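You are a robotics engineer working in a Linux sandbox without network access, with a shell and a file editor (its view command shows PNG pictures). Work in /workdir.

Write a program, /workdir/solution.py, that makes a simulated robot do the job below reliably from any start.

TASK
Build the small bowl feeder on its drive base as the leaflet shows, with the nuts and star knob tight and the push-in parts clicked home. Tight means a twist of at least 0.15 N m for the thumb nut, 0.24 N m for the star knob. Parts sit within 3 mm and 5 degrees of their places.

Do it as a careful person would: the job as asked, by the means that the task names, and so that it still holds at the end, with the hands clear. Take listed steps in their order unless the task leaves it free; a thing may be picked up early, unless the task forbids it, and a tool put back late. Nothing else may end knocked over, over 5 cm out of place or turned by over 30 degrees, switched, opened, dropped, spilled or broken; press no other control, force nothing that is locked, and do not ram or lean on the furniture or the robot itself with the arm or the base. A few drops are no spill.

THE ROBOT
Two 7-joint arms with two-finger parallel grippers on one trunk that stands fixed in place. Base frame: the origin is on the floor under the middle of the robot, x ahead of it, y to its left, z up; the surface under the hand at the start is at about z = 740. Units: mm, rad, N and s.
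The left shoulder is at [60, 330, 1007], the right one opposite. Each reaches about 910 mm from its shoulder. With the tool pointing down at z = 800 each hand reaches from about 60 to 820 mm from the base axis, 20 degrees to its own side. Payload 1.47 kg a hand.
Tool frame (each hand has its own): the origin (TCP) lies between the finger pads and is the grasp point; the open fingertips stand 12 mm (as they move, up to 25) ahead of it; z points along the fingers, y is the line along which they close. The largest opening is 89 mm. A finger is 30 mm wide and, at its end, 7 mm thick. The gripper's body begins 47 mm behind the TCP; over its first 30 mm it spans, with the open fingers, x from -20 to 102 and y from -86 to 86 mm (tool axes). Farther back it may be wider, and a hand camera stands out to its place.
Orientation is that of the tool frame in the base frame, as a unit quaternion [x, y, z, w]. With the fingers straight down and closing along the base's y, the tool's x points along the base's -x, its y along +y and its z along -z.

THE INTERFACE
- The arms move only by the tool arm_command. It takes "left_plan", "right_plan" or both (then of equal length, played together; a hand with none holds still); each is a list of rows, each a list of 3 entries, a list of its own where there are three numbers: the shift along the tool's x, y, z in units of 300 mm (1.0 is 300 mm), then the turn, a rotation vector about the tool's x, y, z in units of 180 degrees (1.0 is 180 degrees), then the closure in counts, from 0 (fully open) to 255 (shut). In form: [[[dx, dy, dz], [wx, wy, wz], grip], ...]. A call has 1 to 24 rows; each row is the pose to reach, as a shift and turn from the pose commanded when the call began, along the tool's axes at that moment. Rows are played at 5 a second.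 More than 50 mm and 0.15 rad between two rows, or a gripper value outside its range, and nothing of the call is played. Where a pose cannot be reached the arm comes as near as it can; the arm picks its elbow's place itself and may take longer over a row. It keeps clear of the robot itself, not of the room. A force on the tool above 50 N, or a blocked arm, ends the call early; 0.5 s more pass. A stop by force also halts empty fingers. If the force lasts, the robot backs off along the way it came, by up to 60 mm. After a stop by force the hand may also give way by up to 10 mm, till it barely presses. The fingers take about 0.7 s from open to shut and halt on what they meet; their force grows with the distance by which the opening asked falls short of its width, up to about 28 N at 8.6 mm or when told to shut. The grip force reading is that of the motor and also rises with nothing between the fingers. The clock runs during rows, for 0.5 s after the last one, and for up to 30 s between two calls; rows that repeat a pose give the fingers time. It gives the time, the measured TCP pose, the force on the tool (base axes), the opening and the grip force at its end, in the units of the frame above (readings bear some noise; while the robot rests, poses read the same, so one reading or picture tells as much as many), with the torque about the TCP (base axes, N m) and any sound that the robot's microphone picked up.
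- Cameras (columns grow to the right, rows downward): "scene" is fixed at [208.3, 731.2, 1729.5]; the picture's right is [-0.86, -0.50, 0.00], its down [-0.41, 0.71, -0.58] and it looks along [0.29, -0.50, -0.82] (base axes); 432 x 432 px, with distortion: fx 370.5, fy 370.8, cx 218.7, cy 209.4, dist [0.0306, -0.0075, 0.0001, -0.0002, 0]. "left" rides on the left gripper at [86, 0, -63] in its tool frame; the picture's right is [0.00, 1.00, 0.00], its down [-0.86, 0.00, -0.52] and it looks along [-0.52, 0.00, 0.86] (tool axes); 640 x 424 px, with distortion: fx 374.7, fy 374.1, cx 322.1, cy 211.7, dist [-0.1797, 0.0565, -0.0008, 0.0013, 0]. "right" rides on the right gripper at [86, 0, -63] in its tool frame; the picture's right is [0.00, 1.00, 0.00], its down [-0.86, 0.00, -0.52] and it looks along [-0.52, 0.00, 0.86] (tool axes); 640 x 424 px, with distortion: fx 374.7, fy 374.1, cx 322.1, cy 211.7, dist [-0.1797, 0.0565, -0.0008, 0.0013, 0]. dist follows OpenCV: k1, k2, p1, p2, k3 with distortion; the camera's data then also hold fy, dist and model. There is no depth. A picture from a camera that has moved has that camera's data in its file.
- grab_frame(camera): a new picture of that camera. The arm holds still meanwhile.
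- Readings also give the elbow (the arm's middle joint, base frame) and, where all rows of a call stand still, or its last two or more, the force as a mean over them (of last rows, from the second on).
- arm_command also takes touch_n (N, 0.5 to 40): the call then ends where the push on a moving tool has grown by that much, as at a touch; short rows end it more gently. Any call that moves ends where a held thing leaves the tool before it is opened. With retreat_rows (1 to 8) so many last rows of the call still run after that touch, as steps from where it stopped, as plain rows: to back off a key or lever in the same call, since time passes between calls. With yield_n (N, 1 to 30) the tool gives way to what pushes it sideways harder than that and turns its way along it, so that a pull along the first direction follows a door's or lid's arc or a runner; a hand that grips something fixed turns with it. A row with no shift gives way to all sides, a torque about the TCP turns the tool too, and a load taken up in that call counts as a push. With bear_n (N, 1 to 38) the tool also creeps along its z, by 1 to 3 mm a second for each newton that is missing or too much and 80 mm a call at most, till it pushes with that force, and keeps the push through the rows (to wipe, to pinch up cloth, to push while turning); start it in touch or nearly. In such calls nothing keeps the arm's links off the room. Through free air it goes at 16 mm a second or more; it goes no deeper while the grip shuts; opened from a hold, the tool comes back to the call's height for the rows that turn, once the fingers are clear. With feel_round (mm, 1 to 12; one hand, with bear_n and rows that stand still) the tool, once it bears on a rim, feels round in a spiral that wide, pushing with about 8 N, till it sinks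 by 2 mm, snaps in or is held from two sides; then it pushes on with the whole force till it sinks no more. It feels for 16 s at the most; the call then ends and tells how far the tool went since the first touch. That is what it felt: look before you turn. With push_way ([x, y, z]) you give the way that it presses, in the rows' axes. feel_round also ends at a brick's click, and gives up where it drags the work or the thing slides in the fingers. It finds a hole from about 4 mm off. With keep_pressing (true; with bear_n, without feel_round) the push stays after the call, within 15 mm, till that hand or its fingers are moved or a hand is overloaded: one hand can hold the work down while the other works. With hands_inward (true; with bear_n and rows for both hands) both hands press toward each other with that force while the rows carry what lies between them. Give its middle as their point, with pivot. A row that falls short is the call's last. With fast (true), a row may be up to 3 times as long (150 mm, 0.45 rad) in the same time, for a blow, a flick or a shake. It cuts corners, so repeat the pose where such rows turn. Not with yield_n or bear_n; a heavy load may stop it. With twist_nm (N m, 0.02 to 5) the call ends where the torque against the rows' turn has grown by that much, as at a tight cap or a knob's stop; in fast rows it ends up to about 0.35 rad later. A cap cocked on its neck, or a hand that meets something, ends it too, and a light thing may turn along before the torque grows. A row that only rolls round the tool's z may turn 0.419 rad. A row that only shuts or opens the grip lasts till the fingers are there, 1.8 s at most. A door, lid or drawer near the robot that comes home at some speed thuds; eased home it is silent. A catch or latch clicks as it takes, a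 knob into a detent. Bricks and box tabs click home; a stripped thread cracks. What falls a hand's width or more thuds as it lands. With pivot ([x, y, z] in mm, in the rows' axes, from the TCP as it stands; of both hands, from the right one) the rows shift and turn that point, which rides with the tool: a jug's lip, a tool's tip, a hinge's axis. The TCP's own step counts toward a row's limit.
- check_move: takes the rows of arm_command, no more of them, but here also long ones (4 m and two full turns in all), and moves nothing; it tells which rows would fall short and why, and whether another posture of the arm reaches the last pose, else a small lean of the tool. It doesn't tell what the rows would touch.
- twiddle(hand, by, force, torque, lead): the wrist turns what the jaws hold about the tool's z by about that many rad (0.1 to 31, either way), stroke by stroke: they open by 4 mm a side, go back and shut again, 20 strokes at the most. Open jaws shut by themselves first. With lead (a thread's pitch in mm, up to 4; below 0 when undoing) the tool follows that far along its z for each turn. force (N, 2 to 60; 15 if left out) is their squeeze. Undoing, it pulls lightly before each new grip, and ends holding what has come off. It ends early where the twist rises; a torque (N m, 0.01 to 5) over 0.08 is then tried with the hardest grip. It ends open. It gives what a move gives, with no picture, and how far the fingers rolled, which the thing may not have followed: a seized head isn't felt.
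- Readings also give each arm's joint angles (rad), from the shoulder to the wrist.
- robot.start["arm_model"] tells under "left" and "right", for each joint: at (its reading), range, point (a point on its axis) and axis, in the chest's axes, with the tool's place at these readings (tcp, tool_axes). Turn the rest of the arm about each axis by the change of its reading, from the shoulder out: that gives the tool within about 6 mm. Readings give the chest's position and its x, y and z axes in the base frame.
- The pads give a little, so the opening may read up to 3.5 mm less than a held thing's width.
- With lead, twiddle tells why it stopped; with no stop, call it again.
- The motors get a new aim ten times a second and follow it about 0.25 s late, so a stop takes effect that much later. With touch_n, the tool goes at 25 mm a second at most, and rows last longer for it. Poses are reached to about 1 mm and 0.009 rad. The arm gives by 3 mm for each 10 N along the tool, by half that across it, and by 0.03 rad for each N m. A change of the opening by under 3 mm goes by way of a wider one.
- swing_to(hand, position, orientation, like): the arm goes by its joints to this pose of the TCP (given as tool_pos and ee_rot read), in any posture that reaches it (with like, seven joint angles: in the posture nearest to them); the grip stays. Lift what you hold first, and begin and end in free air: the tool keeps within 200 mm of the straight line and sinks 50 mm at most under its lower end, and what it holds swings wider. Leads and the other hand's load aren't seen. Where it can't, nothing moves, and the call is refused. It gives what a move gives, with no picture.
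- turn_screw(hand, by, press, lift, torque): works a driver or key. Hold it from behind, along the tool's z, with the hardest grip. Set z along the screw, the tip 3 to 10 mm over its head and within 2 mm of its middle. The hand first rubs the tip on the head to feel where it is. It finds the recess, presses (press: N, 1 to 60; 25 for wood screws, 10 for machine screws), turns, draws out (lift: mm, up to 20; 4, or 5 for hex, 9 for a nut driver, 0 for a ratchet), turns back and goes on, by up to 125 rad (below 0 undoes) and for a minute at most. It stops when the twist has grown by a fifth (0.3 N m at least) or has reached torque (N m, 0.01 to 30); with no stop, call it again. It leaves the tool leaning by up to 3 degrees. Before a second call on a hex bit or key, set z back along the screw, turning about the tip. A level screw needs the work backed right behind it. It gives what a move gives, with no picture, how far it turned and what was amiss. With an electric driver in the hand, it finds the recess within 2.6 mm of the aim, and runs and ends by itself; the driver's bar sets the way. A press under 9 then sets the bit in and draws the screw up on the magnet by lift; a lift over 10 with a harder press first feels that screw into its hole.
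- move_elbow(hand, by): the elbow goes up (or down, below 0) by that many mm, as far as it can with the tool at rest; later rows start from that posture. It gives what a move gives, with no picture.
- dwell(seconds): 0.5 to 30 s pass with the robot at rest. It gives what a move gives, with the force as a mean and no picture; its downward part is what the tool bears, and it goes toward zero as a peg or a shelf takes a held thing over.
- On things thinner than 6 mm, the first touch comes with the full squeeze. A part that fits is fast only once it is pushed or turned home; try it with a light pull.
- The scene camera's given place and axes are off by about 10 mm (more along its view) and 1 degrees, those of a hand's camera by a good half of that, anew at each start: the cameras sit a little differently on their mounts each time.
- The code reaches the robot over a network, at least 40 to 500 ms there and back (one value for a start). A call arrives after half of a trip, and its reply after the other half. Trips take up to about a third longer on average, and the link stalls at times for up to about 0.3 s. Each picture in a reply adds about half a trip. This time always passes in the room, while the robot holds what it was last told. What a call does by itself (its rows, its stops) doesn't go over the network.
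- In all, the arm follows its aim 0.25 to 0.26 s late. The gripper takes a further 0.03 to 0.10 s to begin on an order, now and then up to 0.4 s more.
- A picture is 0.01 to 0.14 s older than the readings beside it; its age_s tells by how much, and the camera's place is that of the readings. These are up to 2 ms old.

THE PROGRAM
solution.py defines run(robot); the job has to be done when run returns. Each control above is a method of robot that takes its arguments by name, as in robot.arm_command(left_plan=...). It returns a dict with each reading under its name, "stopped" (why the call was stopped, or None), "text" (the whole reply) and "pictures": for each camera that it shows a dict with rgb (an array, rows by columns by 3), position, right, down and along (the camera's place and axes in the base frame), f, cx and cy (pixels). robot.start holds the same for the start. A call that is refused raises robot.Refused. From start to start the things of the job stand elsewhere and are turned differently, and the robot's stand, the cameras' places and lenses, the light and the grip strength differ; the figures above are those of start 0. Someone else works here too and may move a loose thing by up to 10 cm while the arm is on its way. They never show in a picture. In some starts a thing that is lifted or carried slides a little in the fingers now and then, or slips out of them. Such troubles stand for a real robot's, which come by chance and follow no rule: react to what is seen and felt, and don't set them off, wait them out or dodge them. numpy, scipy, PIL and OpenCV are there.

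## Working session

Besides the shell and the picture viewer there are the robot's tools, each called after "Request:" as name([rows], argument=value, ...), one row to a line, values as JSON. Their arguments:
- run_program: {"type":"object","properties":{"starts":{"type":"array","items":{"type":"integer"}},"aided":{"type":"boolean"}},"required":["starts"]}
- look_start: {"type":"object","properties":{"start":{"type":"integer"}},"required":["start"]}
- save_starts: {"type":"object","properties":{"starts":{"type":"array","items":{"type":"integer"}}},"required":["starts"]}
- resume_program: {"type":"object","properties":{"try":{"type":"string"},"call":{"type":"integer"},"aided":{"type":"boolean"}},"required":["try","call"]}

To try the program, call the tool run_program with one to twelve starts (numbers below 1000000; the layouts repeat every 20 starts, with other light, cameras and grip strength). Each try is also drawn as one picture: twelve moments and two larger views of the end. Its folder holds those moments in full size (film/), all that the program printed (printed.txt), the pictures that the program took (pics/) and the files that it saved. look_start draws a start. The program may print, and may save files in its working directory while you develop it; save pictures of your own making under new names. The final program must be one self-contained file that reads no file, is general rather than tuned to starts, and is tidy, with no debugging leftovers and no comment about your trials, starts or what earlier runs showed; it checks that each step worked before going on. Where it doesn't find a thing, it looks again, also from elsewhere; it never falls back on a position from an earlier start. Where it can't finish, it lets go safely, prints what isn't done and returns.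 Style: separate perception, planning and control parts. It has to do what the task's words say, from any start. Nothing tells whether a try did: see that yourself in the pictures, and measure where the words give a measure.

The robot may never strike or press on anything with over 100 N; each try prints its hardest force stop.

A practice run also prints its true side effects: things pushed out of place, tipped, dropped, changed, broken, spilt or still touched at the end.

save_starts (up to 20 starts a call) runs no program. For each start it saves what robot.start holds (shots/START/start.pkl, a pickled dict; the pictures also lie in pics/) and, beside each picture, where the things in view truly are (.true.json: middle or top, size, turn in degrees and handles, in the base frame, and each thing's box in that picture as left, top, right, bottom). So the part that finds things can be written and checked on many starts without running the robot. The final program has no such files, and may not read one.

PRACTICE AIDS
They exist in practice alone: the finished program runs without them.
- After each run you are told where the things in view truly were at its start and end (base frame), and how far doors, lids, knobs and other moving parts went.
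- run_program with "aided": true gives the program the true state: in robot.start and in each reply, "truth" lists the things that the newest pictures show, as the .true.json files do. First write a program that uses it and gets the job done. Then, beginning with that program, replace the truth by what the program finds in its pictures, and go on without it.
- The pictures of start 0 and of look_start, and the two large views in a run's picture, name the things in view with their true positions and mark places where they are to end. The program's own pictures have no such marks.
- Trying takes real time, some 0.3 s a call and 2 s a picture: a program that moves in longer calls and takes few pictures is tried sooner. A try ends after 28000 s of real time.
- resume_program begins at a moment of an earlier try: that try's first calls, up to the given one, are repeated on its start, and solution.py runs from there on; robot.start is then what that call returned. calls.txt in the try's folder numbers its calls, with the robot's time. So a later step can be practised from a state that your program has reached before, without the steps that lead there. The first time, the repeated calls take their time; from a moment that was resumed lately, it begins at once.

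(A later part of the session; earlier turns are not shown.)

```bash
cd /workdir; cat src/40_search.py src/50_kinematics.py
```

```text
def best_views(views, thing, count=4):
    """The pictures that show most of a thing, and from nearest."""
    points = place(thing.pose, thing.shape.corners[::max(1, len(thing.shape.corners) // 24)])

    def merit(view):
        shown = view.inside(view.project(points), 4) & ~hidden(points, view.eye, view.fingers)
        return shown.mean() / np.linalg.norm(view.eye - thing.middle)
    return [view for view in sorted(views, key=merit, reverse=True)[:count] if merit(view) > 0]


def firmness(colour):
    """How surely a face shows its colour; bare metal mirrors what is round it."""
    return 0.3 if colour in ("metal", "grey") else 0.7


@cache
class Dots:
    """Dots spread over a shape's faces, with the sides from which each can be seen."""
    SIDES = Rotation.from_euler("yz", np.c_[np.arccos(np.linspace(-0.99, 0.99, 120)), 2.4 * np.arange(120)]).apply(UP)

    def __init__(self, shape):
        chance, whole = np.random.default_rng(0), Thing(shape, np.eye(4))
        corners, normals, colours = map(np.array, zip(*(
            ([ring.mean(0), ring[k - 1], ring[k]], normal, colour) for solid in shape.solids
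            for ring, normal, colour in solid.faces() if colour in COLOURS for k in range(len(ring)))))
        areas = np.linalg.norm(np.cross(corners[:, 1] - corners[:, 0], corners[:, 2] - corners[:, 0]), axis=1)
        shares = areas / [np.sqrt(areas[colours == colour].sum()) for colour in colours]
        picks = chance.choice(len(areas), 260 + int(1.5 * shape.extent), p=shares / shares.sum())
        points = np.einsum("nk,nkj->nj", chance.dirichlet([1, 1, 1], len(picks)), corners[picks])
        seen = np.array([~hidden(points, shape.centre + 2000 * side, whole) & (normals[picks] @ side > -0.2)
                         for side in self.SIDES])
        keep = seen.mean(0) > 0.03
        for hole in (hole for solid in shape.solids for hole in solid.holes if solid.closed):
            keep &= (abs(points[:, 2] - hole[0, 2]) > 0.01) | (np.linalg.norm(points - hole.mean(0), axis=1) > np.ptp(hole, axis=0)[:2].min() / 2)
        self.points, self.normals, self.seen = np.float32(points[keep]), np.float32(normals[picks[keep]]), seen[:, keep]
        self.inks = np.array([INKS.index(colour) for colour in colours[picks[keep]]])
        self.firmness = np.float32([firmness(colour) for colour in colours[picks[keep]]])
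        self.keyed, self.centre = self.points[self.inks == INKS.index(shape.key)], shape.centre

    def agreement(self, poses, sketches):
        """For each pose, the evidence that its visible dots gather, and how much of them is seen."""
        gathered, shown = np.zeros((2, len(poses)))
        for sketch in sketches:
            frames = np.float32(sketch.into @ poses)
            turns, shifts = frames[:, :3, :3], frames[:, :3, 3]
            away = np.einsum("ni,nij->nj", shifts, turns) + self.centre
            sight = np.float32(-unit(away))
            cells, visible = sketch.cells(self.points @ turns.transpose(0, 2, 1) + shifts[:, None])
            weights = (sight @ self.normals.T).clip(0) * (self.seen[(sight @ self.SIDES.T).argmax(1)] & visible)
            sharpness = min(1.0, 350 / np.linalg.norm(away, axis=1).mean()) ** 2 * 4 / len(self.points)
            gathered += sharpness * (weights * sketch.evidence(cells, self.inks, self.firmness)).sum(1)
            shown += sharpness * weights.sum(1)
        return gathered, shown


def with_colours(thing, sketches):
    """A fitted thing with a score that covers its colours as well as its edges."""
    gathered, shown = Dots(thing.shape).agreement(thing.pose[None], sketches)
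    return replace(thing, score=0.65 * thing.score + 0.35 * gathered[0] / (shown[0] + 0.25))


def refine_held(load, view, table, others, sagging):
    """Fits a part in the fingers. It may have slid down, spun or swung there, but that takes clear signs unless it sags."""
    gripped, pivot = replace(load, pose=view.tool @ load.pose), upright(*view.tool[:3, 3], yaw_of(view.tool))
    sketch = Sketch(view, table, others)

    def apart(a, b):
        return np.linalg.norm(place(a.pose, load.shape.corners) - place(b.pose, load.shape.corners), axis=1).max()

    def best_fit(starts, leeway):
        return max((with_colours(refine(start, [view], others, np.array(leeway), pivot, doubts), [sketch]) for start in starts
                    for doubts in ((12, 8, 5, 3, 2, 1.5, 1, 1), (4, 3, 2, 1.5, 1, 1))), key=lambda fit: fit.score)
    slid = max((with_colours(fit, [sketch]) for fit in refine_height(gripped, [view], others, (0, -4, -8, -13, -18))
                if fit.pose[2, 3] < gripped.pose[2, 3] + 3), default=replace(gripped, score=0.0),
               key=lambda fit: fit.score - 0.003 * apart(fit, gripped))
    spins = (-0.16, -0.08, 0.08, 0.16) if load.shape.fold and PINCHES[load.shape][0].axis == "round" else ()
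    turned = best_fit([gripped, slid] + [replace(slid, pose=slid.pose @ upright(yaw=spin)) for spin in spins],
                      [3, 0.5, 3, 0.05, 0.12, 0.06] if sagging else [0.05, 0.05, 1, 0.01, 0.12, 0.06 if spins else 0.01])
    covered = share_hidden(gripped, view.eye, others) > 0.3
    if sagging or turned.score > slid.score + 0.08 and apart(turned, slid) > 3.5 and not covered:
        seen = max(turned, slid, key=lambda fit: fit.score)
    else:
        seen = slid if apart(slid, gripped) > 2 else replace(slid, pose=gripped.pose)
    if seen.score < 0.25:
        swings = [pivot @ pose((0, 0, -6), (0, angle, 0)) @ inverse(pivot) @ gripped.pose for angle in np.linspace(-1.2, 1.2, 9)]
        swung = best_fit([replace(load, pose=swing) for swing in swings], [5, 0.3, 5, 0.01, 0.2, 0.01])
        seen = swung if swung.score > max(seen.score, 0) + 0.15 else seen if seen.score > 0.22 else replace(seen, pose=gripped.pose)
    return replace(seen, pose=inverse(view.tool) @ seen.pose)


def fit_colours(shape, spot, sketches, standing):
    """The best few poses round a spot by their colours: upright on the table, or else any way round."""
    dots, chance = Dots(shape), np.random.default_rng(0)
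    may_shift, may_turn = ([1, 1, 0], [0, 0, shape.fold > 0]) if standing else ([1, 1, 1], [1, 1, 1])

    def posed(turns, middles):
        return poses_of(turns.as_matrix(), middles - turns.apply(shape.centre))

    def merit(turns, middles):
        poses = posed(turns, middles)
        sunk = TABLE_Z - poses[:, 2, 3] - (poses[:, 2, :3] @ dots.points.T).min(1)
        return dots.agreement(poses, sketches)[0] - 0.05 * (sunk - 1).clip(0)

    count = 500 if standing else 3000
    turns = Rotation.from_rotvec(chance.uniform(-PI, PI, (count, 3)) * may_turn) if standing else Rotation.from_quat(chance.normal(size=(count, 4)))
    middles = spot + chance.normal(0, 3, (count, 3)) - turns.apply(chance.choice(dots.keyed, count) - shape.centre)
    middles[:, 2] = TABLE_Z + shape.centre[2] if standing else middles[:, 2]
    merits = merit(turns, middles)
    for boldness, kept in zip(np.geomspace(1, 0.12, 12), np.geomspace(count / 30, count / 120 + 4, 12).astype(int)):
        parents = np.repeat(np.argsort(-merits)[:kept], 16)
        steps = boldness * chance.normal(size=(2, len(parents), 3)) * (np.arange(len(parents)) % 16 > 0)[:, None]
        turns = Rotation.from_rotvec(0.25 * steps[0] * may_turn) * turns[parents]
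        middles = middles[parents] + (2 + 0.08 * shape.extent) * steps[1] * may_shift
        merits = merit(turns, middles)
        best = merits.reshape(kept, 16).argmax(1) + 16 * np.arange(kept)
        turns, middles, merits = turns[best], middles[best], merits[best]
    found = []
    for k in np.argsort(-merits):
        thing = Thing(shape, posed(turns, middles)[k])
        if merits[k] > 0.7 * merits.max() > 0 and all(thing.deviation(other.pose)[1] > 0.45 for other in found):
            found.append(thing)
    return found[:4]


def grid(area, cell):
    return np.dstack(np.meshgrid(*(np.arange(low, high, cell) for low, high in area.T), [0.0])[:3])


def patches(shape, sketches, area, levels):
    """Places where the pictures agree that a shape's key colour lies, the likeliest first."""
    cell, size = 3.0, min(np.ptp(Dots(shape).keyed, axis=0)[:2].min(), 120.0)
    points, votes = grid(area, cell), []
    for level in levels:
        gathered, shown = np.zeros((2, *points.shape[:2]), np.float32)
        for sketch in sketches:
            cells, visible = sketch.cells(place(sketch.into, points + level * UP))
            gathered += visible * sketch.evidence(cells, INKS.index(shape.key), 0.2)
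            shown += visible
        gathered, shown = (cv2.GaussianBlur(sums, (0, 0), max(2.4, size / 4) / cell) for sums in (gathered, shown))
        votes.append(gathered / (shown + 1))
    best, span = np.max(votes, 0), 2 * int(0.7 * shape.radius / cell) + 3
    peaks = (best == cv2.dilate(best, np.ones((span, span)))) & (best > 0.01)
    return (points[peaks] + np.array(levels)[np.argmax(votes, 0)[peaks], None] * UP)[np.argsort(-best[peaks])]


def overlap(a, b):
    """Whether two things would take up the same room."""
    small, large = sorted((a, b), key=lambda thing: thing.shape.extent)
    points = place(inverse(large.pose) @ small.pose, 0.7 * small.shape.skin[::3] + 0.3 * small.shape.centre)
    return np.any([(points @ solid.normals.T < solid.offsets).all(1) for solid in large.shape.solids], 0).mean() > 0.15


class Search:
    """Finds things in a set of pictures; the others that are known hide them and explain colours away."""
    SURE = 0.55

    def __init__(self, views, table, known):
        self.views, self.table, self.known = views, table, list(known)
        self.sketches = {view: Sketch(view, table, known) for view in views}

    def identify(self, shape, spot, standing):
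        """The likeliest pose of a shape at a spot, known to stand on the table or not. Its score covers colours and edges."""
        views = best_views(self.views, Thing(shape, pose(spot - shape.centre)), 5)
        sketches, fits = [self.sketches[view] for view in views], []

        def polish(guesses, leeway, doubts=(2.5, 2, 1.5, 1, 1)):
            for guess in guesses:
                thing = refine(guess, views, self.known, leeway, doubts=doubts)
                fits.append((with_colours(thing, sketches), thing.score))

        def best():
            usual = np.mean([thing.seen for thing, _ in fits] or 1) + 1
            return max(fits, default=[Thing(shape, pose(spot), 0.0)], key=lambda fit:
                       fit[0].score + 0.04 * fit[0].standing + 0.65 * (fit[1] - 0.3) * (fit[0].seen / usual - 1))[0]
        for leeway in [ON_TABLE] if standing else [ON_TABLE, FREE]:
            guesses = fit_colours(shape, spot, sketches, leeway is ON_TABLE)
            polish(guesses, leeway)
            if 0.1 < best().score < 0.65:
                polish(guesses, leeway, (10, 6, 4, 2, 1.5, 1, 1))
        if not standing:
            polish(best().reversals(), FREE, (5, 3, 2, 1.5, 1, 1))
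        elif shape.fold == 1:
            polish(best().reversals()[2:], ON_TABLE, (5, 3, 2, 1.5, 1, 1))
        return best()

    def candidates(self, shape, count, area, standing):
        heights = Dots(shape).keyed[:, 2]
        levels = [min(40.0, (heights.mean() + heights.max()) / 2)] if standing else np.arange(6, 215, 8)
        found = []
        for spot in patches(shape, self.sketches.values(), area, TABLE_Z + np.array(levels))[:count + 4]:
            sure = [thing for thing in found if thing.score > self.SURE]
            if len(sure) <= count and all(np.linalg.norm(thing.middle - spot) > shape.extent for thing in sure):
                found.append(self.identify(shape, spot, standing))
        return found

    def find(self, wanted, area, standing=True, enough=0.33):
        """Up to the wanted number of each shape within an area. Where two claim a place, the better fit wins."""
        found, lacking = [], dict(wanted)
        candidates = [thing for shape, count in wanted.items() for thing in self.candidates(shape, count, area, standing)]
        for thing in sorted(candidates, key=lambda thing: -thing.score):
            if lacking[thing.shape] and thing.score > enough and not any(overlap(thing, other) for other in self.known + found):
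                lacking[thing.shape] -= 1
                found.append(thing)
        for thing, sketch in itertools.product(found, self.sketches.values()):
            sketch.draw(thing)
        self.known += found
        return found


def find_bench(views):
    """The area of the table and the leaflet on it, from where any picture shows bare table."""
    cell, room = 4.0, np.array([[100.0, -800.0], [1060.0, 800.0]])
    points = grid(room, cell) + TABLE_Z * UP
    votes, shown = np.zeros((2, *points.shape[:2]))
    for sketch in (Sketch(view, room, []) for view in views):
        cells, visible = sketch.cells(place(sketch.into, points))
        votes, shown = votes + visible * sketch.fits[0].take(cells) / 255, shown + visible
    bare = cv2.morphologyEx(np.uint8(votes > 0.25 * shown + 0.1), cv2.MORPH_OPEN, None)
    count, _, boxes, _ = cv2.connectedComponentsWithStats(bare)
    if count < 2:
        return None, None
    left, top, width, height, _ = boxes[1 + boxes[1:, 4].argmax()]
    table = room[0] + cell * np.array([[left, top], [left + width, top + height]])
    leaflet, around = Thing(LEAFLET, np.eye(4), 0.0), grid(cell * np.array([[-64, -64], [65, 65]]), cell)
    for yaw in np.radians(np.arange(-90, 90, 2)):
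        x, y, _ = np.moveaxis(place(upright(yaw=-yaw), around), 2, 0)
        inside = (abs(x) < 97) & (abs(y) < 210)
        front, sides = (abs(x + 105) < 8) & (abs(y) < 210), (abs(x + 37) < 60) & (abs(abs(y) - 218) < 8)
        weights = np.float32(front / front.sum() / 2 + sides / sides.sum() / 2 - 2 * inside / inside.sum())
        _, score, _, (column, row) = cv2.minMaxLoc(cv2.filter2D(np.float32(bare), -1, weights, borderType=cv2.BORDER_CONSTANT))
        if score > leaflet.score:
            leaflet = Thing(LEAFLET, upright(*points[row, column], yaw), score)
    return table, leaflet if leaflet.score > 0.5 else None
# ======================================================================================
# Planning
# ======================================================================================

def pointing_down(position, yaw, lean=0.0):
    """The tool pointing down. At yaw 0 its camera looks ahead; lean tips the fingers that way."""
    return upright(*position, yaw) @ pose(turn=(0, PI - lean, 0))


def tool_yaw(tools):
    return np.arctan2(-tools[..., 0, 1], tools[..., 1, 1])


def backed_off(tools, by):
    """Poses of the tool drawn back along its fingers."""
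    return tools @ pose((0, 0, -by))


class Arm:
    """The kinematics of one arm, in the posture with the elbow up. Most methods take a stack of poses."""
    REST = np.array([0.0, 0.0, 0.0, 1.8, 0.0, 1.34, 0.0])
    MOVING = [0, 1, 3, 4, 5, 6]
    STRAIGHTEST = 0.62      # the elbow's angle, a little short of full stretch
    CROSSING = 225.0        # how far it may work on the side of the other arm, which waits there
    HOVER_TIP = 0.1

    def __init__(self, model, chest):
        self.at = np.array(model["at"])
        self.limits = np.array(model["range"])
        self.points = place(chest, model["point"])
        self.axes = np.array(model["axis"]) @ chest[:3, :3].T
        self.tool = np.eye(4)
        self.tool[:3] = np.c_[np.transpose(model["tool_axes"]), model["tcp"]]
        self.tool = chest @ self.tool
        self.shoulder = self.points[1]
        self.sense, self.side = np.sign(self.axes[0, 2]), np.sign(self.shoulder[1])
        self.crosses = np.cross(np.eye(3), self.axes[:, None])
        self.wrist = place(inverse(self.tool), self.points[5])
        self.span = np.linalg.norm(self.forward(self.STRAIGHTEST * np.eye(7)[3:4])[1][0, 5] - self.shoulder)
        self.waiting = pointing_down([330, 430 * self.side, 1100], 0.75 * PI * self.side)

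    def forward(self, joints):
        """The tool's poses, and a point on each joint's axis with that axis."""
        turns, shifts, points, axes = np.tile(np.eye(3), (len(joints), 1, 1)), np.zeros((len(joints), 3)), [], []
        for point, axis, cross, angles in zip(self.points, self.axes, self.crosses, (joints - self.at).T[..., None, None]):
            points.append(turns @ point + shifts)
            axes.append(turns @ axis)
            turns = turns @ (np.eye(3) + np.sin(angles) * cross + (1 - np.cos(angles)) * (cross @ cross))
            shifts = points[-1] - turns @ point
        return poses_of(turns, shifts) @ self.tool, np.stack(points, 1), np.stack(axes, 1)

    def polar(self, tools):
        """Bearing and distance from the shoulder, and the wrist's roll (0 with the camera outward)."""
        dx, dy = (tools[..., :2, 3] - self.shoulder[:2]).T
        bearing = np.arctan2(dy, dx)
        return bearing, np.hypot(dx, dy), wrap(tool_yaw(tools) - bearing - PI)

    def overreach(self, tools):
        """By how much poses would take the wrist too far from the shoulder."""
        x, y, z = np.einsum("ni,nij->jn", self.shoulder - tools[:, :3, 3], tools[:, :3, :3])
        return np.hypot(np.hypot(x, y) - np.hypot(*self.wrist[:2]), z - self.wrist[2]) - self.span

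    def within_span(self, tools):
        """A quick test that rules out most of the poses that the arm cannot take."""
        return self.overreach(tools) < 2

    def tipped(self, tools, most):
        """Poses with the fingers tipped away from the shoulder as far as the arm's reach asks for, up to an angle."""
        axes = unit(np.cross(tools[:, :3, 2], tools[:, :3, 3] - self.shoulder))
        turns = Rotation.from_rotvec(axes * ((self.overreach(tools) + 1) / 220).clip(0, most)[:, None])
        return poses_of(turns.as_matrix() @ tools[:, :3, :3], tools[:, :3, 3])

    def hover(self, tool, by):
        """The pose from which the empty fingers come to another, or to which they leave it."""
        return self.tipped(backed_off(tool, by)[None], self.HOVER_TIP)[0]

    def solve(self, tools):
        """The joint angles for poses of the tool, and which of those poses the arm can take."""
        bearing, _, roll = self.polar(tools)
        joints = np.tile(self.REST, (len(tools), 1))
        joints[:, 0], joints[:, 6] = self.sense * bearing, -self.sense * roll
        for _ in range(22):
            now, points, axes = self.forward(joints)
            turn = Rotation.from_matrix(tools[:, :3, :3] @ now[:, :3, :3].mT).as_rotvec()
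            error = np.c_[(tools[:, :3, 3] - now[:, :3, 3]) / 300, turn]
            if np.abs(error).max() < 1e-3:
                break
            slope = np.dstack([np.cross(axes, now[:, None, :3, 3] - points) / 300, axes])[:, self.MOVING]
            step = np.linalg.solve(slope @ slope.mT + 1e-3 * np.eye(6), slope @ error[..., None])[..., 0]
            joints[:, self.MOVING] += step * 0.5 / np.abs(step).max(1, keepdims=True).clip(0.5)
            joints[:, 3] = joints[:, 3].clip(self.STRAIGHTEST)
        margin = np.minimum(joints - self.limits[:, 0], self.limits[:, 1] - joints)
        ends = np.stack([tools[:, :3, 3], points[:, 5], points[:, 6]], 1)
        clear = ((ends[..., 1] * self.side > -self.CROSSING) & (ends[..., 0] > 130)
                 & (np.linalg.norm(ends[..., :2] - self.shoulder[:2], axis=2) > 150)).all(1)
        return joints, (np.abs(error).max(1) < 2e-3) & (margin.min(1) > 0.05) & (margin[:, 6] > 0.25) & (joints[:, 5] > 0.3) & clear

    @staticmethod
    def strain(joints):
        """How awkward postures are: near full stretch, or with the wrist near the end of its travel."""
        return 5 * (0.85 - joints[:, 3]).clip(0) + 3 * (np.abs(joints[:, 6]) - 2.2).clip(0) + 0.3 * np.abs(joints[:, 4])
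```

```bash
cd /workdir; cat src/55_clearance.py src/60_grasps.py
```

```text
LEAST_GAPS = np.array([0.8, 1.5, 3, 4, 4, 5, 5, 8, 5, 6, 5])       # round each of the hand's boxes
AMPLE_GAP = 23.0


def crowding(gaps):
    """The cost of the gaps round the hand's boxes. It rises steeply under the least, which are for when nothing else will do."""
    cost = 1.5 * (1 - gaps / (2.5 * LEAST_GAPS + 3)).clip(0) + 10 * (1 - gaps / LEAST_GAPS).clip(0)
    return np.where((gaps >= np.maximum(0.8, LEAST_GAPS / 3)).all(-1), cost.sum(-1), np.inf)


@cache
def hand_points(opening, spacing=np.inf):
    """For each of the hand's boxes its corners, or a lattice of points through it, in the tool's frame."""
    lattices = [np.array(list(itertools.product(*(np.linspace(low, high, int((high - low) / spacing) + 2)
                                                  for low, high in box.reshape(3, 2))))) for box in gripper_boxes(opening)]
    return [np.vstack([points, points * [1, -1, 1]]) for points in lattices]


def table_gaps(tools, width):
    """How high each of the hand's boxes stays above the table, from open to shut on a width."""
    corners = np.hstack([hand_points(width), hand_points(width + SPARE_OPENING)])
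    return np.einsum("nj,bkj->nbk", tools[:, 2, :3], corners).min(2) + tools[:, 2, 3:] - TABLE_Z


def box_distances(points, opening):
    """How far each of some points in the tool's frame is from each of the hand's boxes."""
    boxes, points = gripper_boxes(opening)[..., None], (points[:, 0], np.abs(points[:, 1]), points[:, 2])
    return np.sqrt(sum(np.maximum(boxes[:, 2 * k] - along, along - boxes[:, 2 * k + 1]).clip(0) ** 2 for k, along in enumerate(points)))


def box_gaps(points, opening):
    """How near points in the tool's frame come to each of the hand's boxes, up to where it ceases to matter."""
    return box_distances(points[points[:, 2] < fingertip(opening) + 8], opening).min(1, initial=AMPLE_GAP)


class Obstacles:
    """The surfaces that a hand has to keep off, as points and as a map of heights."""
    CELL, CORNER, CELLS = 4.0, np.array([0.0, -900.0]), np.array([300, 450])
    CUBE, LINK_RADIUS = 16.0, 46.0

    def __init__(self, things):
        self.points = np.vstack([place(thing.pose, thing.shape.skin) for thing in things] + [np.zeros((1, 3))])
        heights = np.full(self.CELLS, TABLE_Z, np.float32)
        np.maximum.at(heights, self.cells(self.points), self.points[:, 2])
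        self.maps = {0: heights}

    def cells(self, points):
        return tuple(np.moveaxis(((points[..., :2] - self.CORNER) / self.CELL).clip(0, self.CELLS - 1).astype(int), -1, 0))

    def height(self, points, within):
        """The height of the tallest thing within a distance of each point."""
        if within not in self.maps:
            size = 2 * round(within / self.CELL) + 1
            self.maps[within] = cv2.dilate(self.maps[0], cv2.getStructuringElement(cv2.MORPH_ELLIPSE, (size, size)))
        return self.maps[within][self.cells(points)]

    @cached_property
    def cubes(self):
        """The middles of the cubes of the room that hold points, and the number of each point's cube."""
        cubes = self.points // self.CUBE
        _, firsts, numbers = np.unique(cubes @ [1, 1e3, 1e6], return_index=True, return_inverse=True)
        return (cubes[firsts] + 0.5) * self.CUBE, numbers

    def gaps(self, tool, opening):
        (middles, numbers), into = self.cubes, inverse(tool)
        near = box_distances(place(into, middles), opening).min(0) < AMPLE_GAP + self.CUBE * np.sqrt(0.75)
        return box_gaps(place(into, self.points[near[numbers]]), opening)

    @cached_property
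    def tree(self):
        return KDTree(self.points[::2], balanced_tree=False)

    def link_gaps(self, arm, joints):
        """For each posture, how far the forearm and the wrist's cross joint keep clear, up to 30 mm."""
        _, points, axes = arm.forward(joints)
        wrist, forearm, cross = points[:, 5], axes[:, 4], axes[:, 5]
        forearm = forearm * ((points[:, 3] - wrist) * forearm).sum(1, keepdims=True)
        spine = np.vstack([np.linspace(wrist, wrist + forearm, 14), np.linspace(wrist - 35 * cross, wrist + 35 * cross, 4)])
        gaps = np.minimum(self.tree.query(spine, distance_upper_bound=self.LINK_RADIUS + 30)[0], spine[..., 2] - TABLE_Z)
        return (gaps.min(0) - self.LINK_RADIUS).clip(max=30)


def straight(start, goal, step, turn_step=0.12):
    """Poses along the direct way, the goal included."""
    turn = rotation_vector(inverse(start) @ goal)
    count = max(1, int(np.ceil(max(distance(start, goal) / step, np.linalg.norm(turn) / turn_step))))
    return [shifted(start @ pose(turn=turn * k / count), (goal[:3, 3] - start[:3, 3]) * k / count)
            for k in range(1, count + 1)]


def paced(way, step):
    """A way as poses that are at most a step, and a row's turn, apart."""
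    dense = [way[0]] + [tool for start, goal in itertools.pairwise(way) for tool in straight(start, goal, 4, 0.02)]
    rows = dense[:1]
    for tool, following in itertools.pairwise(dense):
        if distance(rows[-1], following) > step or np.linalg.norm(rotation_vector(inverse(rows[-1]) @ following)) > 0.13:
            rows.append(tool)
    return rows[1:] + dense[-1:]


def sweep(arm, start, goal, bulge, easing):
    """Poses round the shoulder from one pose to another, swerving aside and leaning less on the way."""
    ends = np.array([[*arm.polar(tool), *rotation_vector(upright(yaw=-tool_yaw(tool)) @ tool @ pose(turn=(0, -PI, 0))), tool[2, 3]]
                     for tool in (start, goal)])
    chord, change = goal[:3, 3] - start[:3, 3], np.abs(ends[1] - ends[0])
    turning = change[0] + change[2] + change[3:6].sum() + 3 * easing * np.abs(ends[:, 3:6]).max()
    count = int((np.hypot(*chord[:2]) + 2 * abs(bulge)) / 20 + turning / 0.1) + 2
    way, arch = np.linspace(*ends, count), np.sin(np.linspace(0, PI, count))[:, None]
    bearing, reach, roll = way[:, :3].T
    positions = np.c_[arm.shoulder[0] + reach * np.cos(bearing), arm.shoulder[1] + reach * np.sin(bearing), way[:, 6]]
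    turns = (Rotation.from_rotvec(np.outer(bearing + roll + PI, UP)) * Rotation.from_rotvec(way[:, 3:6] * (1 - easing * arch))
             * Rotation.from_rotvec([0, PI, 0]))
    return poses_of(turns.as_matrix(), positions + bulge * arch * unit(np.cross(UP, chord)))


def lifted(way, needs):
    """A way raised to the heights that it needs, in one climb and one descent."""
    along = np.r_[0, np.cumsum(np.linalg.norm(np.diff(way[:, :2, 3], axis=0), axis=1))]
    needs = needs.copy()
    needs[[0, -1]] = np.maximum(needs, way[:, 2, 3])[[0, -1]]
    needs = np.minimum(np.maximum.accumulate(needs), np.maximum.accumulate(needs[::-1])[::-1])
    way = way.copy()
    way[:, 2, 3] = (needs - 1.3 * np.abs(along[:, None] - along)).max(1)
    return way


def plan_route(arm, obstacles, table, start, goal, openings, load=None, headroom=120.0):
    """The way between two poses, each with its opening, without the upright legs at its ends; None if there is none.

    An empty hand keeps some headroom over the table, and tips where it would not reach so far.
    A load goes low and round things where it can, so that it would not fall far."""
    body = np.vstack(hand_points(round(max(openings)), 22.0))
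    if load:
        body, headroom = np.vstack([body, place(load.pose, load.shape.skin[::4]), place(load.pose, load.shape.corners)]), 0
    side, over = (14, 14) if load else (22, 22)
    routes = []
    for easing, bulge in itertools.product((0, 1), (0, 60, -60, 130, -130, 220, -220)):
        if abs(bulge) > 0.7 * distance(start, goal):
            continue
        way = sweep(arm, start, goal, bulge, easing)
        points = body @ way[:, :3, :3].mT + way[:, None, :3, 3]
        floor = np.maximum(obstacles.height(points, side) + over, TABLE_Z + headroom)
        way = lifted(way, way[:, 2, 3] + (floor - points[..., 2]).max(1))
        track = np.concatenate([[start], way, [goal]]) @ (load.pose if load else np.eye(4))
        track, harm = track[:, :3, 3], 1.0
        if load:
            near_edge = ((track[:, :2] < table[0] + 70) | (track[:, :2] > table[1] - 70)).any(1)
            harm = (1 + (track[:, 2] - TABLE_Z) / 100 + 2 * (obstacles.height(track, side) > TABLE_Z + 5) + 2 * near_edge)[1:]
        routes.append((np.sum(harm * np.linalg.norm(np.diff(track, axis=0), axis=1)) * (1 + easing), way))
    for _, way in sorted(routes, key=lambda route: route[0]):
        far, way = arm.overreach(way) > 0, arm.tipped(way, 0.0 if load else 0.35)
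        joints, possible = arm.solve(way)
        legs = straight(start, way[0], 20)[1:], straight(goal, way[-1], 20)[1:]
        if (possible[1:].all() and np.abs(np.diff(joints, axis=0)).max() < 0.7 and obstacles.link_gaps(arm, joints)[1:].min() > 0
                and all(obstacles.gaps(tool, max(openings)).min() > 6 for tool in way[far])
                and all(obstacles.gaps(tool, opening).min() > 0.5 for leg, opening in zip(legs, openings) for tool in leg)):
            return way
    return None


def viewpoints(arm, obstacles, target, span, roll):
    """Poses that the arm can take with its camera aimed at a point, from about a span away."""
    bearing = np.arctan2(*(target - arm.shoulder)[1::-1])
    tools = []
    for farther, lean in itertools.product((0, 60, 120), (0, -0.25, 0.2, -0.5, 0.45, -0.8)):
        tool = pointing_down((0, 0, 0), bearing + PI + roll, lean)
        tools.append(shifted(tool, target - place(tool @ MOUNT, (0, 0, span + farther))))
    tools = np.array(tools)
    points = np.vstack(hand_points(FULL_OPENING, 22.0)) @ tools[:, :3, :3].mT + tools[:, None, :3, 3]
    clear = (points[..., 2] - obstacles.height(points, 22).clip(TABLE_Z + 70)).min(1) > 25
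    return tools[arm.solve(tools)[1] & clear]
LEANS = np.radians([*range(-180, 180, 15), *(face + lean for face in (-90, 0, 90) for lean in (-26, -21, -7, 7, 21, 26))])
SKEWS = np.radians([0, -8, 8, -16, 16, -24, 24])
RELEASES = np.array([pose(turn=(side, 0, 0)) @ pointing_down((0, 0, 0), 0, lean)
                     for side in (0, 0.6, -0.6) for lean in np.radians(range(-75, 46, 15))])


@dataclass(eq=False)
class Grasp:
    """A way to hold a kind of part: the tool's pose in the part's frame."""
    shape: Shape
    pinch: Pinch
    pose: np.ndarray
    cost: float
    firm: bool = True

    @property
    def opening(self):
        return self.pinch.width + SPARE_OPENING if self.pinch.width else 0.0

    def fits(self, opening):
        """Whether fingers that have shut to an opening can be holding the part in this way."""
        return abs(opening - self.pinch.width) < 2.5 + 0.08 * self.pinch.width

    @cached_property
    def possible(self):
        """Whether the hand keeps clear of the part itself."""
        lowest = place(self.pose, hand_points(self.pinch.width)[0])[:, 2].min()
        gaps = box_gaps(place(inverse(self.pose), self.shape.skin), self.opening)
        return lowest >= self.pinch.floor and (gaps >= np.minimum(LEAST_GAPS, 3)).all()

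    @cached_property
    def standoff(self):
        """How far back the hand has to be for its fingers to be well clear of the part."""
        rear = place(inverse(self.pose), self.shape.corners)[:, 2].min()
        return float(np.clip(fingertip(self.opening) - rear + 25, 50, 85))


def symmetries(shape):
    count = shape.fold or 24
    return np.array([upright(yaw=k * 2 * PI / count) for k in range(count)])


@cache
def grasps(shape):
    """All grasps of a shape that differ by more than its symmetry.

    They cost more off the middle of the pads, and with the pads skew to the part's faces, which gains reach."""
    found = []
    for rank, pinch in enumerate(PINCHES[shape]):
        yaws = {"x": [90, 270], "y": [0, 180], "z": [0, 180], "round": range(0, 360, 20)}[pinch.axis]
        yaws = [yaw for yaw in yaws if yaw < 360 / (shape.fold or 24)]
        holds = [(across, depth, abs(across) / 4.5 + 2.5 * (1 - depth / pinch.depth) + 0.3 * rank)
                 for across in (0, 6, -6, 11, -11) for depth in {pinch.depth, max(2.2, pinch.depth / 2), 2.2}]
        leans = LEANS if shape.fold or pinch.axis != "z" else [0.0]
        for yaw, lean, skew, (across, depth, cost) in itertools.product(np.radians(yaws), leans, SKEWS, holds):
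            if not skew or not across and pinch.axis != "round":
                tool = pose(pinch.point, (PI / 2 * (pinch.axis == "z"), 0, 0)) @ pointing_down((0, 0, 0), yaw, lean) @ pose(turn=(skew, 0, 0))
                found.append(Grasp(shape, pinch, tool @ pose((across, 0, depth - fingertip(pinch.width))),
                                   cost + 30 * abs(skew), pinch.firm and not skew))
    return found


def posture_cost(tools, width):
    """The cost of the tool's lean; infinite where it leans too far or would meet the table."""
    lean, sideways = np.arccos(-tools[:, 2, 2].clip(-1, 1)), np.abs(np.arcsin(tools[:, 2, 1].clip(-1, 1)))
    cost = np.where((lean < 1.33) & (sideways < 0.65), 1.5 * lean + 2.5 * lean ** 2 + 2 * sideways, np.inf)
    return np.where((table_gaps(tools, width) >= LEAST_GAPS).all(1), cost, np.inf)


def levelled(part):
    """A part's pose, spun about its own axis till its y axis is level if the part is round."""
    return part.pose @ upright(yaw=np.arctan2(part.pose[2, 1], part.pose[2, 0]) * (part.shape.fold == 0))


def set_downs(grasp):
    """Ways to let a held part go just over the table, as the part's poses over the origin with their costs.

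    Upright is best; leaning so little that it rights itself comes next, and lying is last."""
    shape = grasp.shape
    foot = shape.corners[shape.corners[:, 2] < 0.1, :2]
    foot = np.ptp(foot, axis=0).min() / 2
    parts = np.concatenate([[grasp.pose], RELEASES]) @ inverse(grasp.pose)
    sink = TABLE_Z - (parts[:, 2, :3] @ shape.corners.T).min(1) - parts[:, 2, 3]
    parts[:, 2, 3] += sink
    drop = (LEAST_GAPS + 0.7 - table_gaps(parts @ grasp.pose, grasp.pinch.width)).max(1).clip(0)
    parts[:, 2, 3] += drop
    parts[:, :2, 3] = -(parts[:, :3, :3] @ shape.centre)[:, :2]
    tilt = np.arccos(parts[:, 2, 2].clip(-1, 1))
    cost = (np.minimum(14 * (tilt / np.arctan2(foot, shape.centre[2])) ** 2, 18 + 2 * tilt) + 30 * (tilt - 1.45).clip(0)
            + np.where(drop < 14, drop / (1 + foot / 4), np.inf) + posture_cost(parts @ grasp.pose, grasp.pinch.width))
    return parts[np.isfinite(cost)], cost[np.isfinite(cost)]


@dataclass
class Transfer:
    """The carrying of a part: by which arm, how held, and the tool's poses at both ends."""
    arm: Arm
    grasp: Grasp
    pick: np.ndarray
    goal: np.ndarray
    cost: float


def cheapest_first(options, patience=60):
    """Plans in about the order of their cost, from options that give their least cost and a maker of plans."""
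    waiting = []
    for least, make in sorted((option for option in options if np.isfinite(option[0])), key=lambda option: option[0]):
        while waiting and waiting[0].cost < least + 1.5:
            yield waiting.pop(0)
        plans = make()
        if plans is not None:
            waiting, patience = sorted(waiting + plans, key=lambda plan: plan.cost), patience - 1
        if not patience:
            break
    yield from waiting


class Planner:
    """Chooses how a part is to be held and carried, among the other things on the table."""
    ELBOW_ROOM = 260.0      # how far from a part another may still be in the arm's way

    def __init__(self, arms, table, others, failures):
        self.arms, self.table, self.obstacles = arms, table, Obstacles(others)
        self.failures = failures        # poses of the tool at which something went wrong

    def stances(self, tools, grasp, arms, tip=0.0):
        """For each arm, those of the tool's poses that it can take and, tipping so far, leave, with their costs and wrist angles."""
        costs = posture_cost(tools, grasp.pinch.width)
        tools, costs = tools[np.isfinite(costs)], costs[np.isfinite(costs)]
        for failed in self.failures:
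            costs += 2 * ((np.linalg.norm(tools[:, :3, 3] - failed[:3, 3], axis=1) < 25)
                          & ((tools[:, :3, :3] * failed[:3, :3]).sum((1, 2)) > 2.8))

        @cache
        def room(k):
            return crowding(np.min([self.obstacles.gaps(backed_off(tools[k], by), grasp.opening) for by in (0, 35, grasp.standoff)], 0))
        found = {arm: [] for arm in self.arms}
        for arm in arms:
            near = np.flatnonzero(arm.within_span(tools))
            if len(near):
                joints, possible = arm.solve(np.vstack([tools[near], arm.tipped(backed_off(tools[near], grasp.standoff), tip)]))
                gaps = self.obstacles.link_gaps(arm, joints)
                possible = (possible & (gaps > 0)).reshape(2, -1).all(0)
                strains = (arm.strain(joints) + 6 * (1 - gaps / 30) ** 2).reshape(2, -1).max(0)
                found[arm] = [(tools[k], costs[k] + strain + room(k), wrist) for k, reached, strain, wrist
                              in zip(near, possible, strains, joints[:, 6]) if reached and np.isfinite(room(k))]
        return found

    def transfers(self, grasp, picks, goals, extra=0.0, holder=None):
        """The best few pairs of poses for picking up and putting down, or None if it cannot be picked up so.

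        A holder has picked up already."""
        if not (holder or any(arm.within_span(picks).any() for arm in self.arms) and grasp.possible):
            return None
        starts = {holder.arm: [(holder.tool, 0.0, 0.0)]} if holder else self.stances(picks, grasp, self.arms)
        if not any(starts.values()):
            return None
        ends = self.stances(goals, grasp, [arm for arm in starts if starts[arm]])
        plans = [Transfer(arm, grasp, pick, goal, grasp.cost + extra + cost + more + 0.2 * abs(wrist - later))
                 for arm in starts for pick, cost, wrist in starts[arm] for goal, more, later in ends[arm]]
        return sorted(plans, key=lambda plan: plan.cost)[::3][:4]

    @staticmethod
    def least(places, grasp):
        return posture_cost(places @ grasp.pose, grasp.pinch.width).min()

    def to_seat(self, part, seat):
        """Plans that take a part straight to its seat."""
        turns = symmetries(part.shape)
        picks, seats = levelled(part) @ turns, seat @ turns
        return cheapest_first((grasp.cost + self.least(picks, grasp) + self.least(seats[:1], grasp),
                               partial(self.transfers, grasp, picks @ grasp.pose, seats @ grasp.pose))
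                              for grasp in grasps(part.shape) if grasp.firm and grasp.pose[2, 2] < -0.2)

    def free_spots(self, part, seat, clear_of):
        """Open places on the table, handy for an arm that reaches the seat well, with their costs."""
        points = grid(self.table + [[100], [-100]], 20.0).reshape(-1, 3)
        half = part.shape.radius if part.pose[2, 2] > 0.9 and part.shape.height < 100 else part.shape.extent
        cost = np.hypot(*(points - part.middle)[:, :2].T) / 200 + np.hypot(*(points - seat[:3, 3])[:, :2].T) / 500
        for room, dearer in ((25, 99), (45, 2), (70, 1), (110, 0.6)):
            cost += dearer * (self.obstacles.height(points, round(half + room)) > TABLE_Z + 1)
        cost += np.min([sum((np.abs(np.hypot(*(at - arm.shoulder)[..., :2].T) - 480) - slack).clip(0) / 25
                            for at, slack in ((points, 130), (seat[:3, 3], 220))) for arm in self.arms], 0)
        if clear_of:
            cost += 99 * (np.hypot(*(points - clear_of.middle)[:, :2].T) < self.ELBOW_ROOM + 20)
        spots = []
        for k in np.argsort(cost):
            if len(spots) < 6 and cost[k] < 50 and all(np.linalg.norm(points[k] - spot) > 90 for spot, _ in spots):
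                spots.append((points[k], cost[k]))
        return spots

    def to_table(self, part, seat, held=None, clear_of=None):
        """Plans that stand a part on open table, or bring it nearer to that. Held is a hand with its grasp.

        A part that is left lying has its top away from the robot, which suits the wrist for standing it up."""
        picks, spots, options = levelled(part) @ symmetries(part.shape), self.free_spots(part, seat, clear_of), []
        spins = np.array([upright(yaw=yaw) for yaw in np.arange(12) * PI / 6])

        def plans(grasp, down, cost):
            found, downs = [], spins @ down
            downs = downs[(downs[:, 0, 2] > -0.05) | (down[2, 2] > 0.7)]
            for spot, dearer in spots:
                more = self.transfers(grasp, picks @ grasp.pose, pose(spot) @ downs @ grasp.pose, cost + dearer, held and held[0])
                if more is None or len(found) > 4:
                    return found or None
                found += more
            return found
        for grasp in [held[1]] if held else grasps(part.shape):
            least = 0.0 if held else self.least(picks, grasp)
            if np.isfinite(least):
                downs, costs = set_downs(grasp)
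                for k in np.argsort(costs)[:8 if held else 2]:
                    rest = costs[k] - self.least(downs[k][None], grasp)
                    options.append((grasp.cost + least + costs[k], partial(plans, grasp, downs[k], rest)))
        return cheapest_first(options)
```

```bash
cd /workdir; cat src/70_hand.py
```

```text
# ======================================================================================
# Control
# ======================================================================================

class Trouble(Exception):
    """Something that did not work out as planned."""


class Slipped(Trouble):
    """A part has left the fingers."""


class Stuck(Exception):
    """The job cannot go on."""


class Link:
    """The robot, its latest readings, and whether the last catch that it heard took or let go."""

    def __init__(self, robot):
        self.robot, self.reading, self.latched = robot, robot.start, False

    def call(self, control, **arguments):
        try:
            self.reading = getattr(self.robot, control)(**arguments)
        except self.robot.Refused as refusal:
            raise Trouble(f"{control} was refused: {refusal}") from refusal
        for sound in re.findall("snap|pop", str(self.reading.get("heard"))):
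            self.latched = sound == "snap"
        return self.reading


class Hand:
    """One arm with its gripper and its camera."""
    SHUT = 255
    GIVE = np.array([0.15, 0.15, 0.3])      # mm by which the arm yields for each newton
    HOPS = np.array([[np.cos(2.4 * k), np.sin(2.4 * k), 0] for k in range(20)]) * 0.8 * np.sqrt(np.c_[:20])

    def __init__(self, link, side):
        self.link, self.side = link, side
        chest = np.eye(4)
        chest[:3] = np.c_[np.transpose(link.reading["chest axes"]), link.reading["chest position"]]
        self.arm = Arm(link.reading["arm_model"][side], chest)
        self.camera = Camera()
        self.closure = 0
        self.load = None        # the part in the fingers, with its pose in the tool's frame

    def read(self, name):
        return self.link.reading[f"{self.side}_{name}"]

    @property
    def tool(self):
        return pose(self.read("tool_pos"), Rotation.from_quat(self.read("ee_rot")).as_rotvec())

    @property
    def opening(self):
        return self.read("gripper_width")

    def look(self):
        """A picture, taken once the arm has come fully to rest."""
        self.link.call("dwell", seconds=0.5)
        picture = self.link.robot.grab_frame(camera=self.side)["pictures"][self.side]
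        return View(picture, self.camera, self.tool, self.opening)

    def play(self, way, **options):
        """Passes through poses of the tool, and tells whether nothing stopped it."""
        for first in range(0, len(way), 23):
            into = inverse(self.tool)
            rows = [[((into @ tool)[:3, 3] / 300).tolist(), (rotation_vector(into @ tool) / PI).tolist(), self.closure]
                    for tool in way[first:first + 23]]
            stopped = self.link.call("arm_command", **{f"{self.side}_plan": rows}, **options)["stopped"]
            if self.load and (self.opening < 1.5 or "left the tool" in str(stopped)):
                raise Slipped(f"the {self.load.shape.name} slipped out of the fingers")
            if stopped:
                return False
        return True

    def follow(self, *legs):
        """Goes through free air, with a short halt after each leg so as not to cut the corner."""
        way, end = [], self.tool
        for leg in legs:
            rows = paced([end, *leg], 24 if self.load else 44)
            way, end = way + rows + rows[-1:] * (len(rows) > 1), rows[-1]
        through = self.play(way)
        if through and distance(self.tool, end) > 4:
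            through = self.play(straight(self.tool, end, 20) + [end]) and distance(self.tool, end) < 10
        if not through:
            raise Trouble(f"the {self.side} arm did not get through: {self.link.reading['stopped'] or 'out of reach'}")

    def settle(self, goal):
        """Corrects the pose till the readings show the goal."""
        for _ in range(3):
            if distance(self.tool, goal) < 0.5 and np.linalg.norm(rotation_vector(inverse(self.tool) @ goal)) < 0.006:
                break
            self.play(straight(self.tool, goal, 20) + [goal])

    def feel(self, goal, force, step):
        """Goes straight towards a pose till it meets that much force; tells whether it met none."""
        return self.play(straight(self.tool, goal, step), touch_n=force)

    def swing(self, goal):
        """Goes to a pose by the joints, which also brings the elbow back up."""
        self.link.call("swing_to", hand=self.side, position=goal[:3, 3].tolist(), like=self.arm.solve(goal[None])[0][0].tolist(),
                       orientation=Rotation.from_matrix(goal[:3, :3]).as_quat().tolist())

    def aim_fingers(self, opening):
        self.closure = int(np.clip(round(self.SHUT * (1 - opening / FULL_OPENING)), 0, self.SHUT))

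    def set_fingers(self, opening):
        self.aim_fingers(opening)
        self.play([self.tool])

    def approach(self, goal):
        """Brings the empty fingers to a pose along their own line, minding any touch."""
        lined_up = self.arm.hover(goal, -place(inverse(goal), self.tool[:3, 3])[2])
        if distance(self.tool, lined_up) > 1.5:
            self.follow([lined_up])
        if self.feel(goal, 5, 5.0):
            self.settle(goal)
        elif distance(self.tool, goal) > 1.5:
            self.follow([lined_up])
            raise Trouble("the fingers met something on their way in")

    def grip(self, shape, grasp, goal):
        """Shuts the fingers, which have been brought to a goal, on a part."""
        self.set_fingers(0)
        if not grasp.fits(self.opening):
            width = self.opening
            self.let_go(grasp)
            raise Trouble(f"the fingers shut to {width:.0f} mm, which does not fit the {shape.name}")
        miss = inverse(self.tool) @ goal
        self.load = Thing(shape, pose(miss[:3, 3] * [1, 0, 1], rotation_vector(miss) * [0, 1, 0]) @ inverse(grasp.pose))

    def let_go(self, grasp):
        """Opens the fingers and draws them back clear of the part."""
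        self.load = None
        self.set_fingers(grasp.opening)
        self.draw_back(grasp)

    def draw_back(self, grasp):
        self.follow([self.arm.hover(self.tool, grasp.standoff)])

    def abandon(self):
        """Lowers the load till it rests on whatever is under it, lets go and rises. Gives where it was left."""
        load, self.load, start = self.load, None, self.tool
        self.feel(shifted(start, (TABLE_Z - start[2, 3]) * UP), 3, 4.0)
        left = self.tool @ load.pose
        self.set_fingers(self.opening + SPARE_OPENING)
        self.feel(shifted(start, 30 * UP), 10, 5.0)
        return left

    def give_way(self, least):
        """Yields to the force on the tool, if it is over the least that matters."""
        force = np.array(self.read("ft_force"))
        if np.linalg.norm(force) > least:
            self.play([shifted(self.tool, self.GIVE * force)])

    def push(self, goal, force):
        """Pushes down to a little below a pose's height, giving way to what presses from the side."""
        sideways = np.array(self.read("ft_force")) * [1, 1, 0]
        down = min(0.0, goal[2, 3] - self.tool[2, 3]) - 2 - self.GIVE[2] * force
        self.feel(shifted(self.tool, self.GIVE * sideways * (np.linalg.norm(sideways) > 2) + down * UP), force, 1.5)
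        self.give_way(6)

    def insert(self, seat, step):
        """Lowers the load into its seat; where it lands on the rim, tries again a little to the side."""
        goal, hover = seat @ inverse(self.load.pose), max(step.entry, step.passage) + 2.5
        self.link.latched = False

        def height():
            return self.tool[2, 3] - goal[2, 3]

        def entered():
            return self.link.latched and step.clicks or height() < step.entry - 3.5
        if not self.feel(shifted(goal, hover * UP), 3, 3.0):
            hover = max(hover, height() + 2.5)
        for hop in self.HOPS:
            self.settle(shifted(goal, hop + hover * UP))
            if self.feel(shifted(goal, hop - 5 * UP), 3, 2.5) and not self.link.latched:
                raise Trouble(f"the {step.shape.name} met nothing in its seat")
            for force in (8, 12) if step.clicks else (5, 5):
                if not entered() and height() < step.entry - 0.3:
                    self.push(goal, force)
            if entered() and (step.pitch or self.push_home(goal, step.clicks)):
                return
            hover = max(step.entry, height()) + 2.5
            self.follow([shifted(self.tool, (hover - height()) * UP)])
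        raise Trouble(f"the {step.shape.name} did not find its seat")

    def push_home(self, goal, clicks):
        """Pushes ever harder till the load is down or has clicked. Tells whether it may be let go."""
        for force in (8, 12, 16, 20, 26):
            self.push(goal, force)
            down = self.tool[2, 3] < goal[2, 3] + 2.5
            if self.link.latched if clicks else down:
                return True
        return down or not clicks

    def press(self, goal):
        """Presses straight down with shut fingertips, which stand just over a part, till it clicks or goes no deeper."""
        self.feel(shifted(goal, -2 * UP), 3, 3.0)
        for force in (12, 20, 26):
            self.feel(shifted(goal, -(2 + self.GIVE[2] * force) * UP), force, 1.5)
            if self.link.latched:
                break

    def screw(self, home, step):
        """Turns a part between the open fingers till it is tight; home is where the tool will then be."""
        height = self.tool[2, 3] - home[2, 3]
        for _ in range(5):
            reply = self.link.call("twiddle", hand=self.side, by=20.0, lead=step.pitch, torque=step.torque)
            self.aim_fingers(self.opening)
            if reply["stopped"]:
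                return "torque" in reply["stopped"]
            height = max(0.0, height - step.pitch * abs(reply["fingers rolled"]) / (2 * PI))
            self.settle(shifted(home, height * UP) @ upright(yaw=yaw_of(inverse(home) @ self.tool)))
        return False
```

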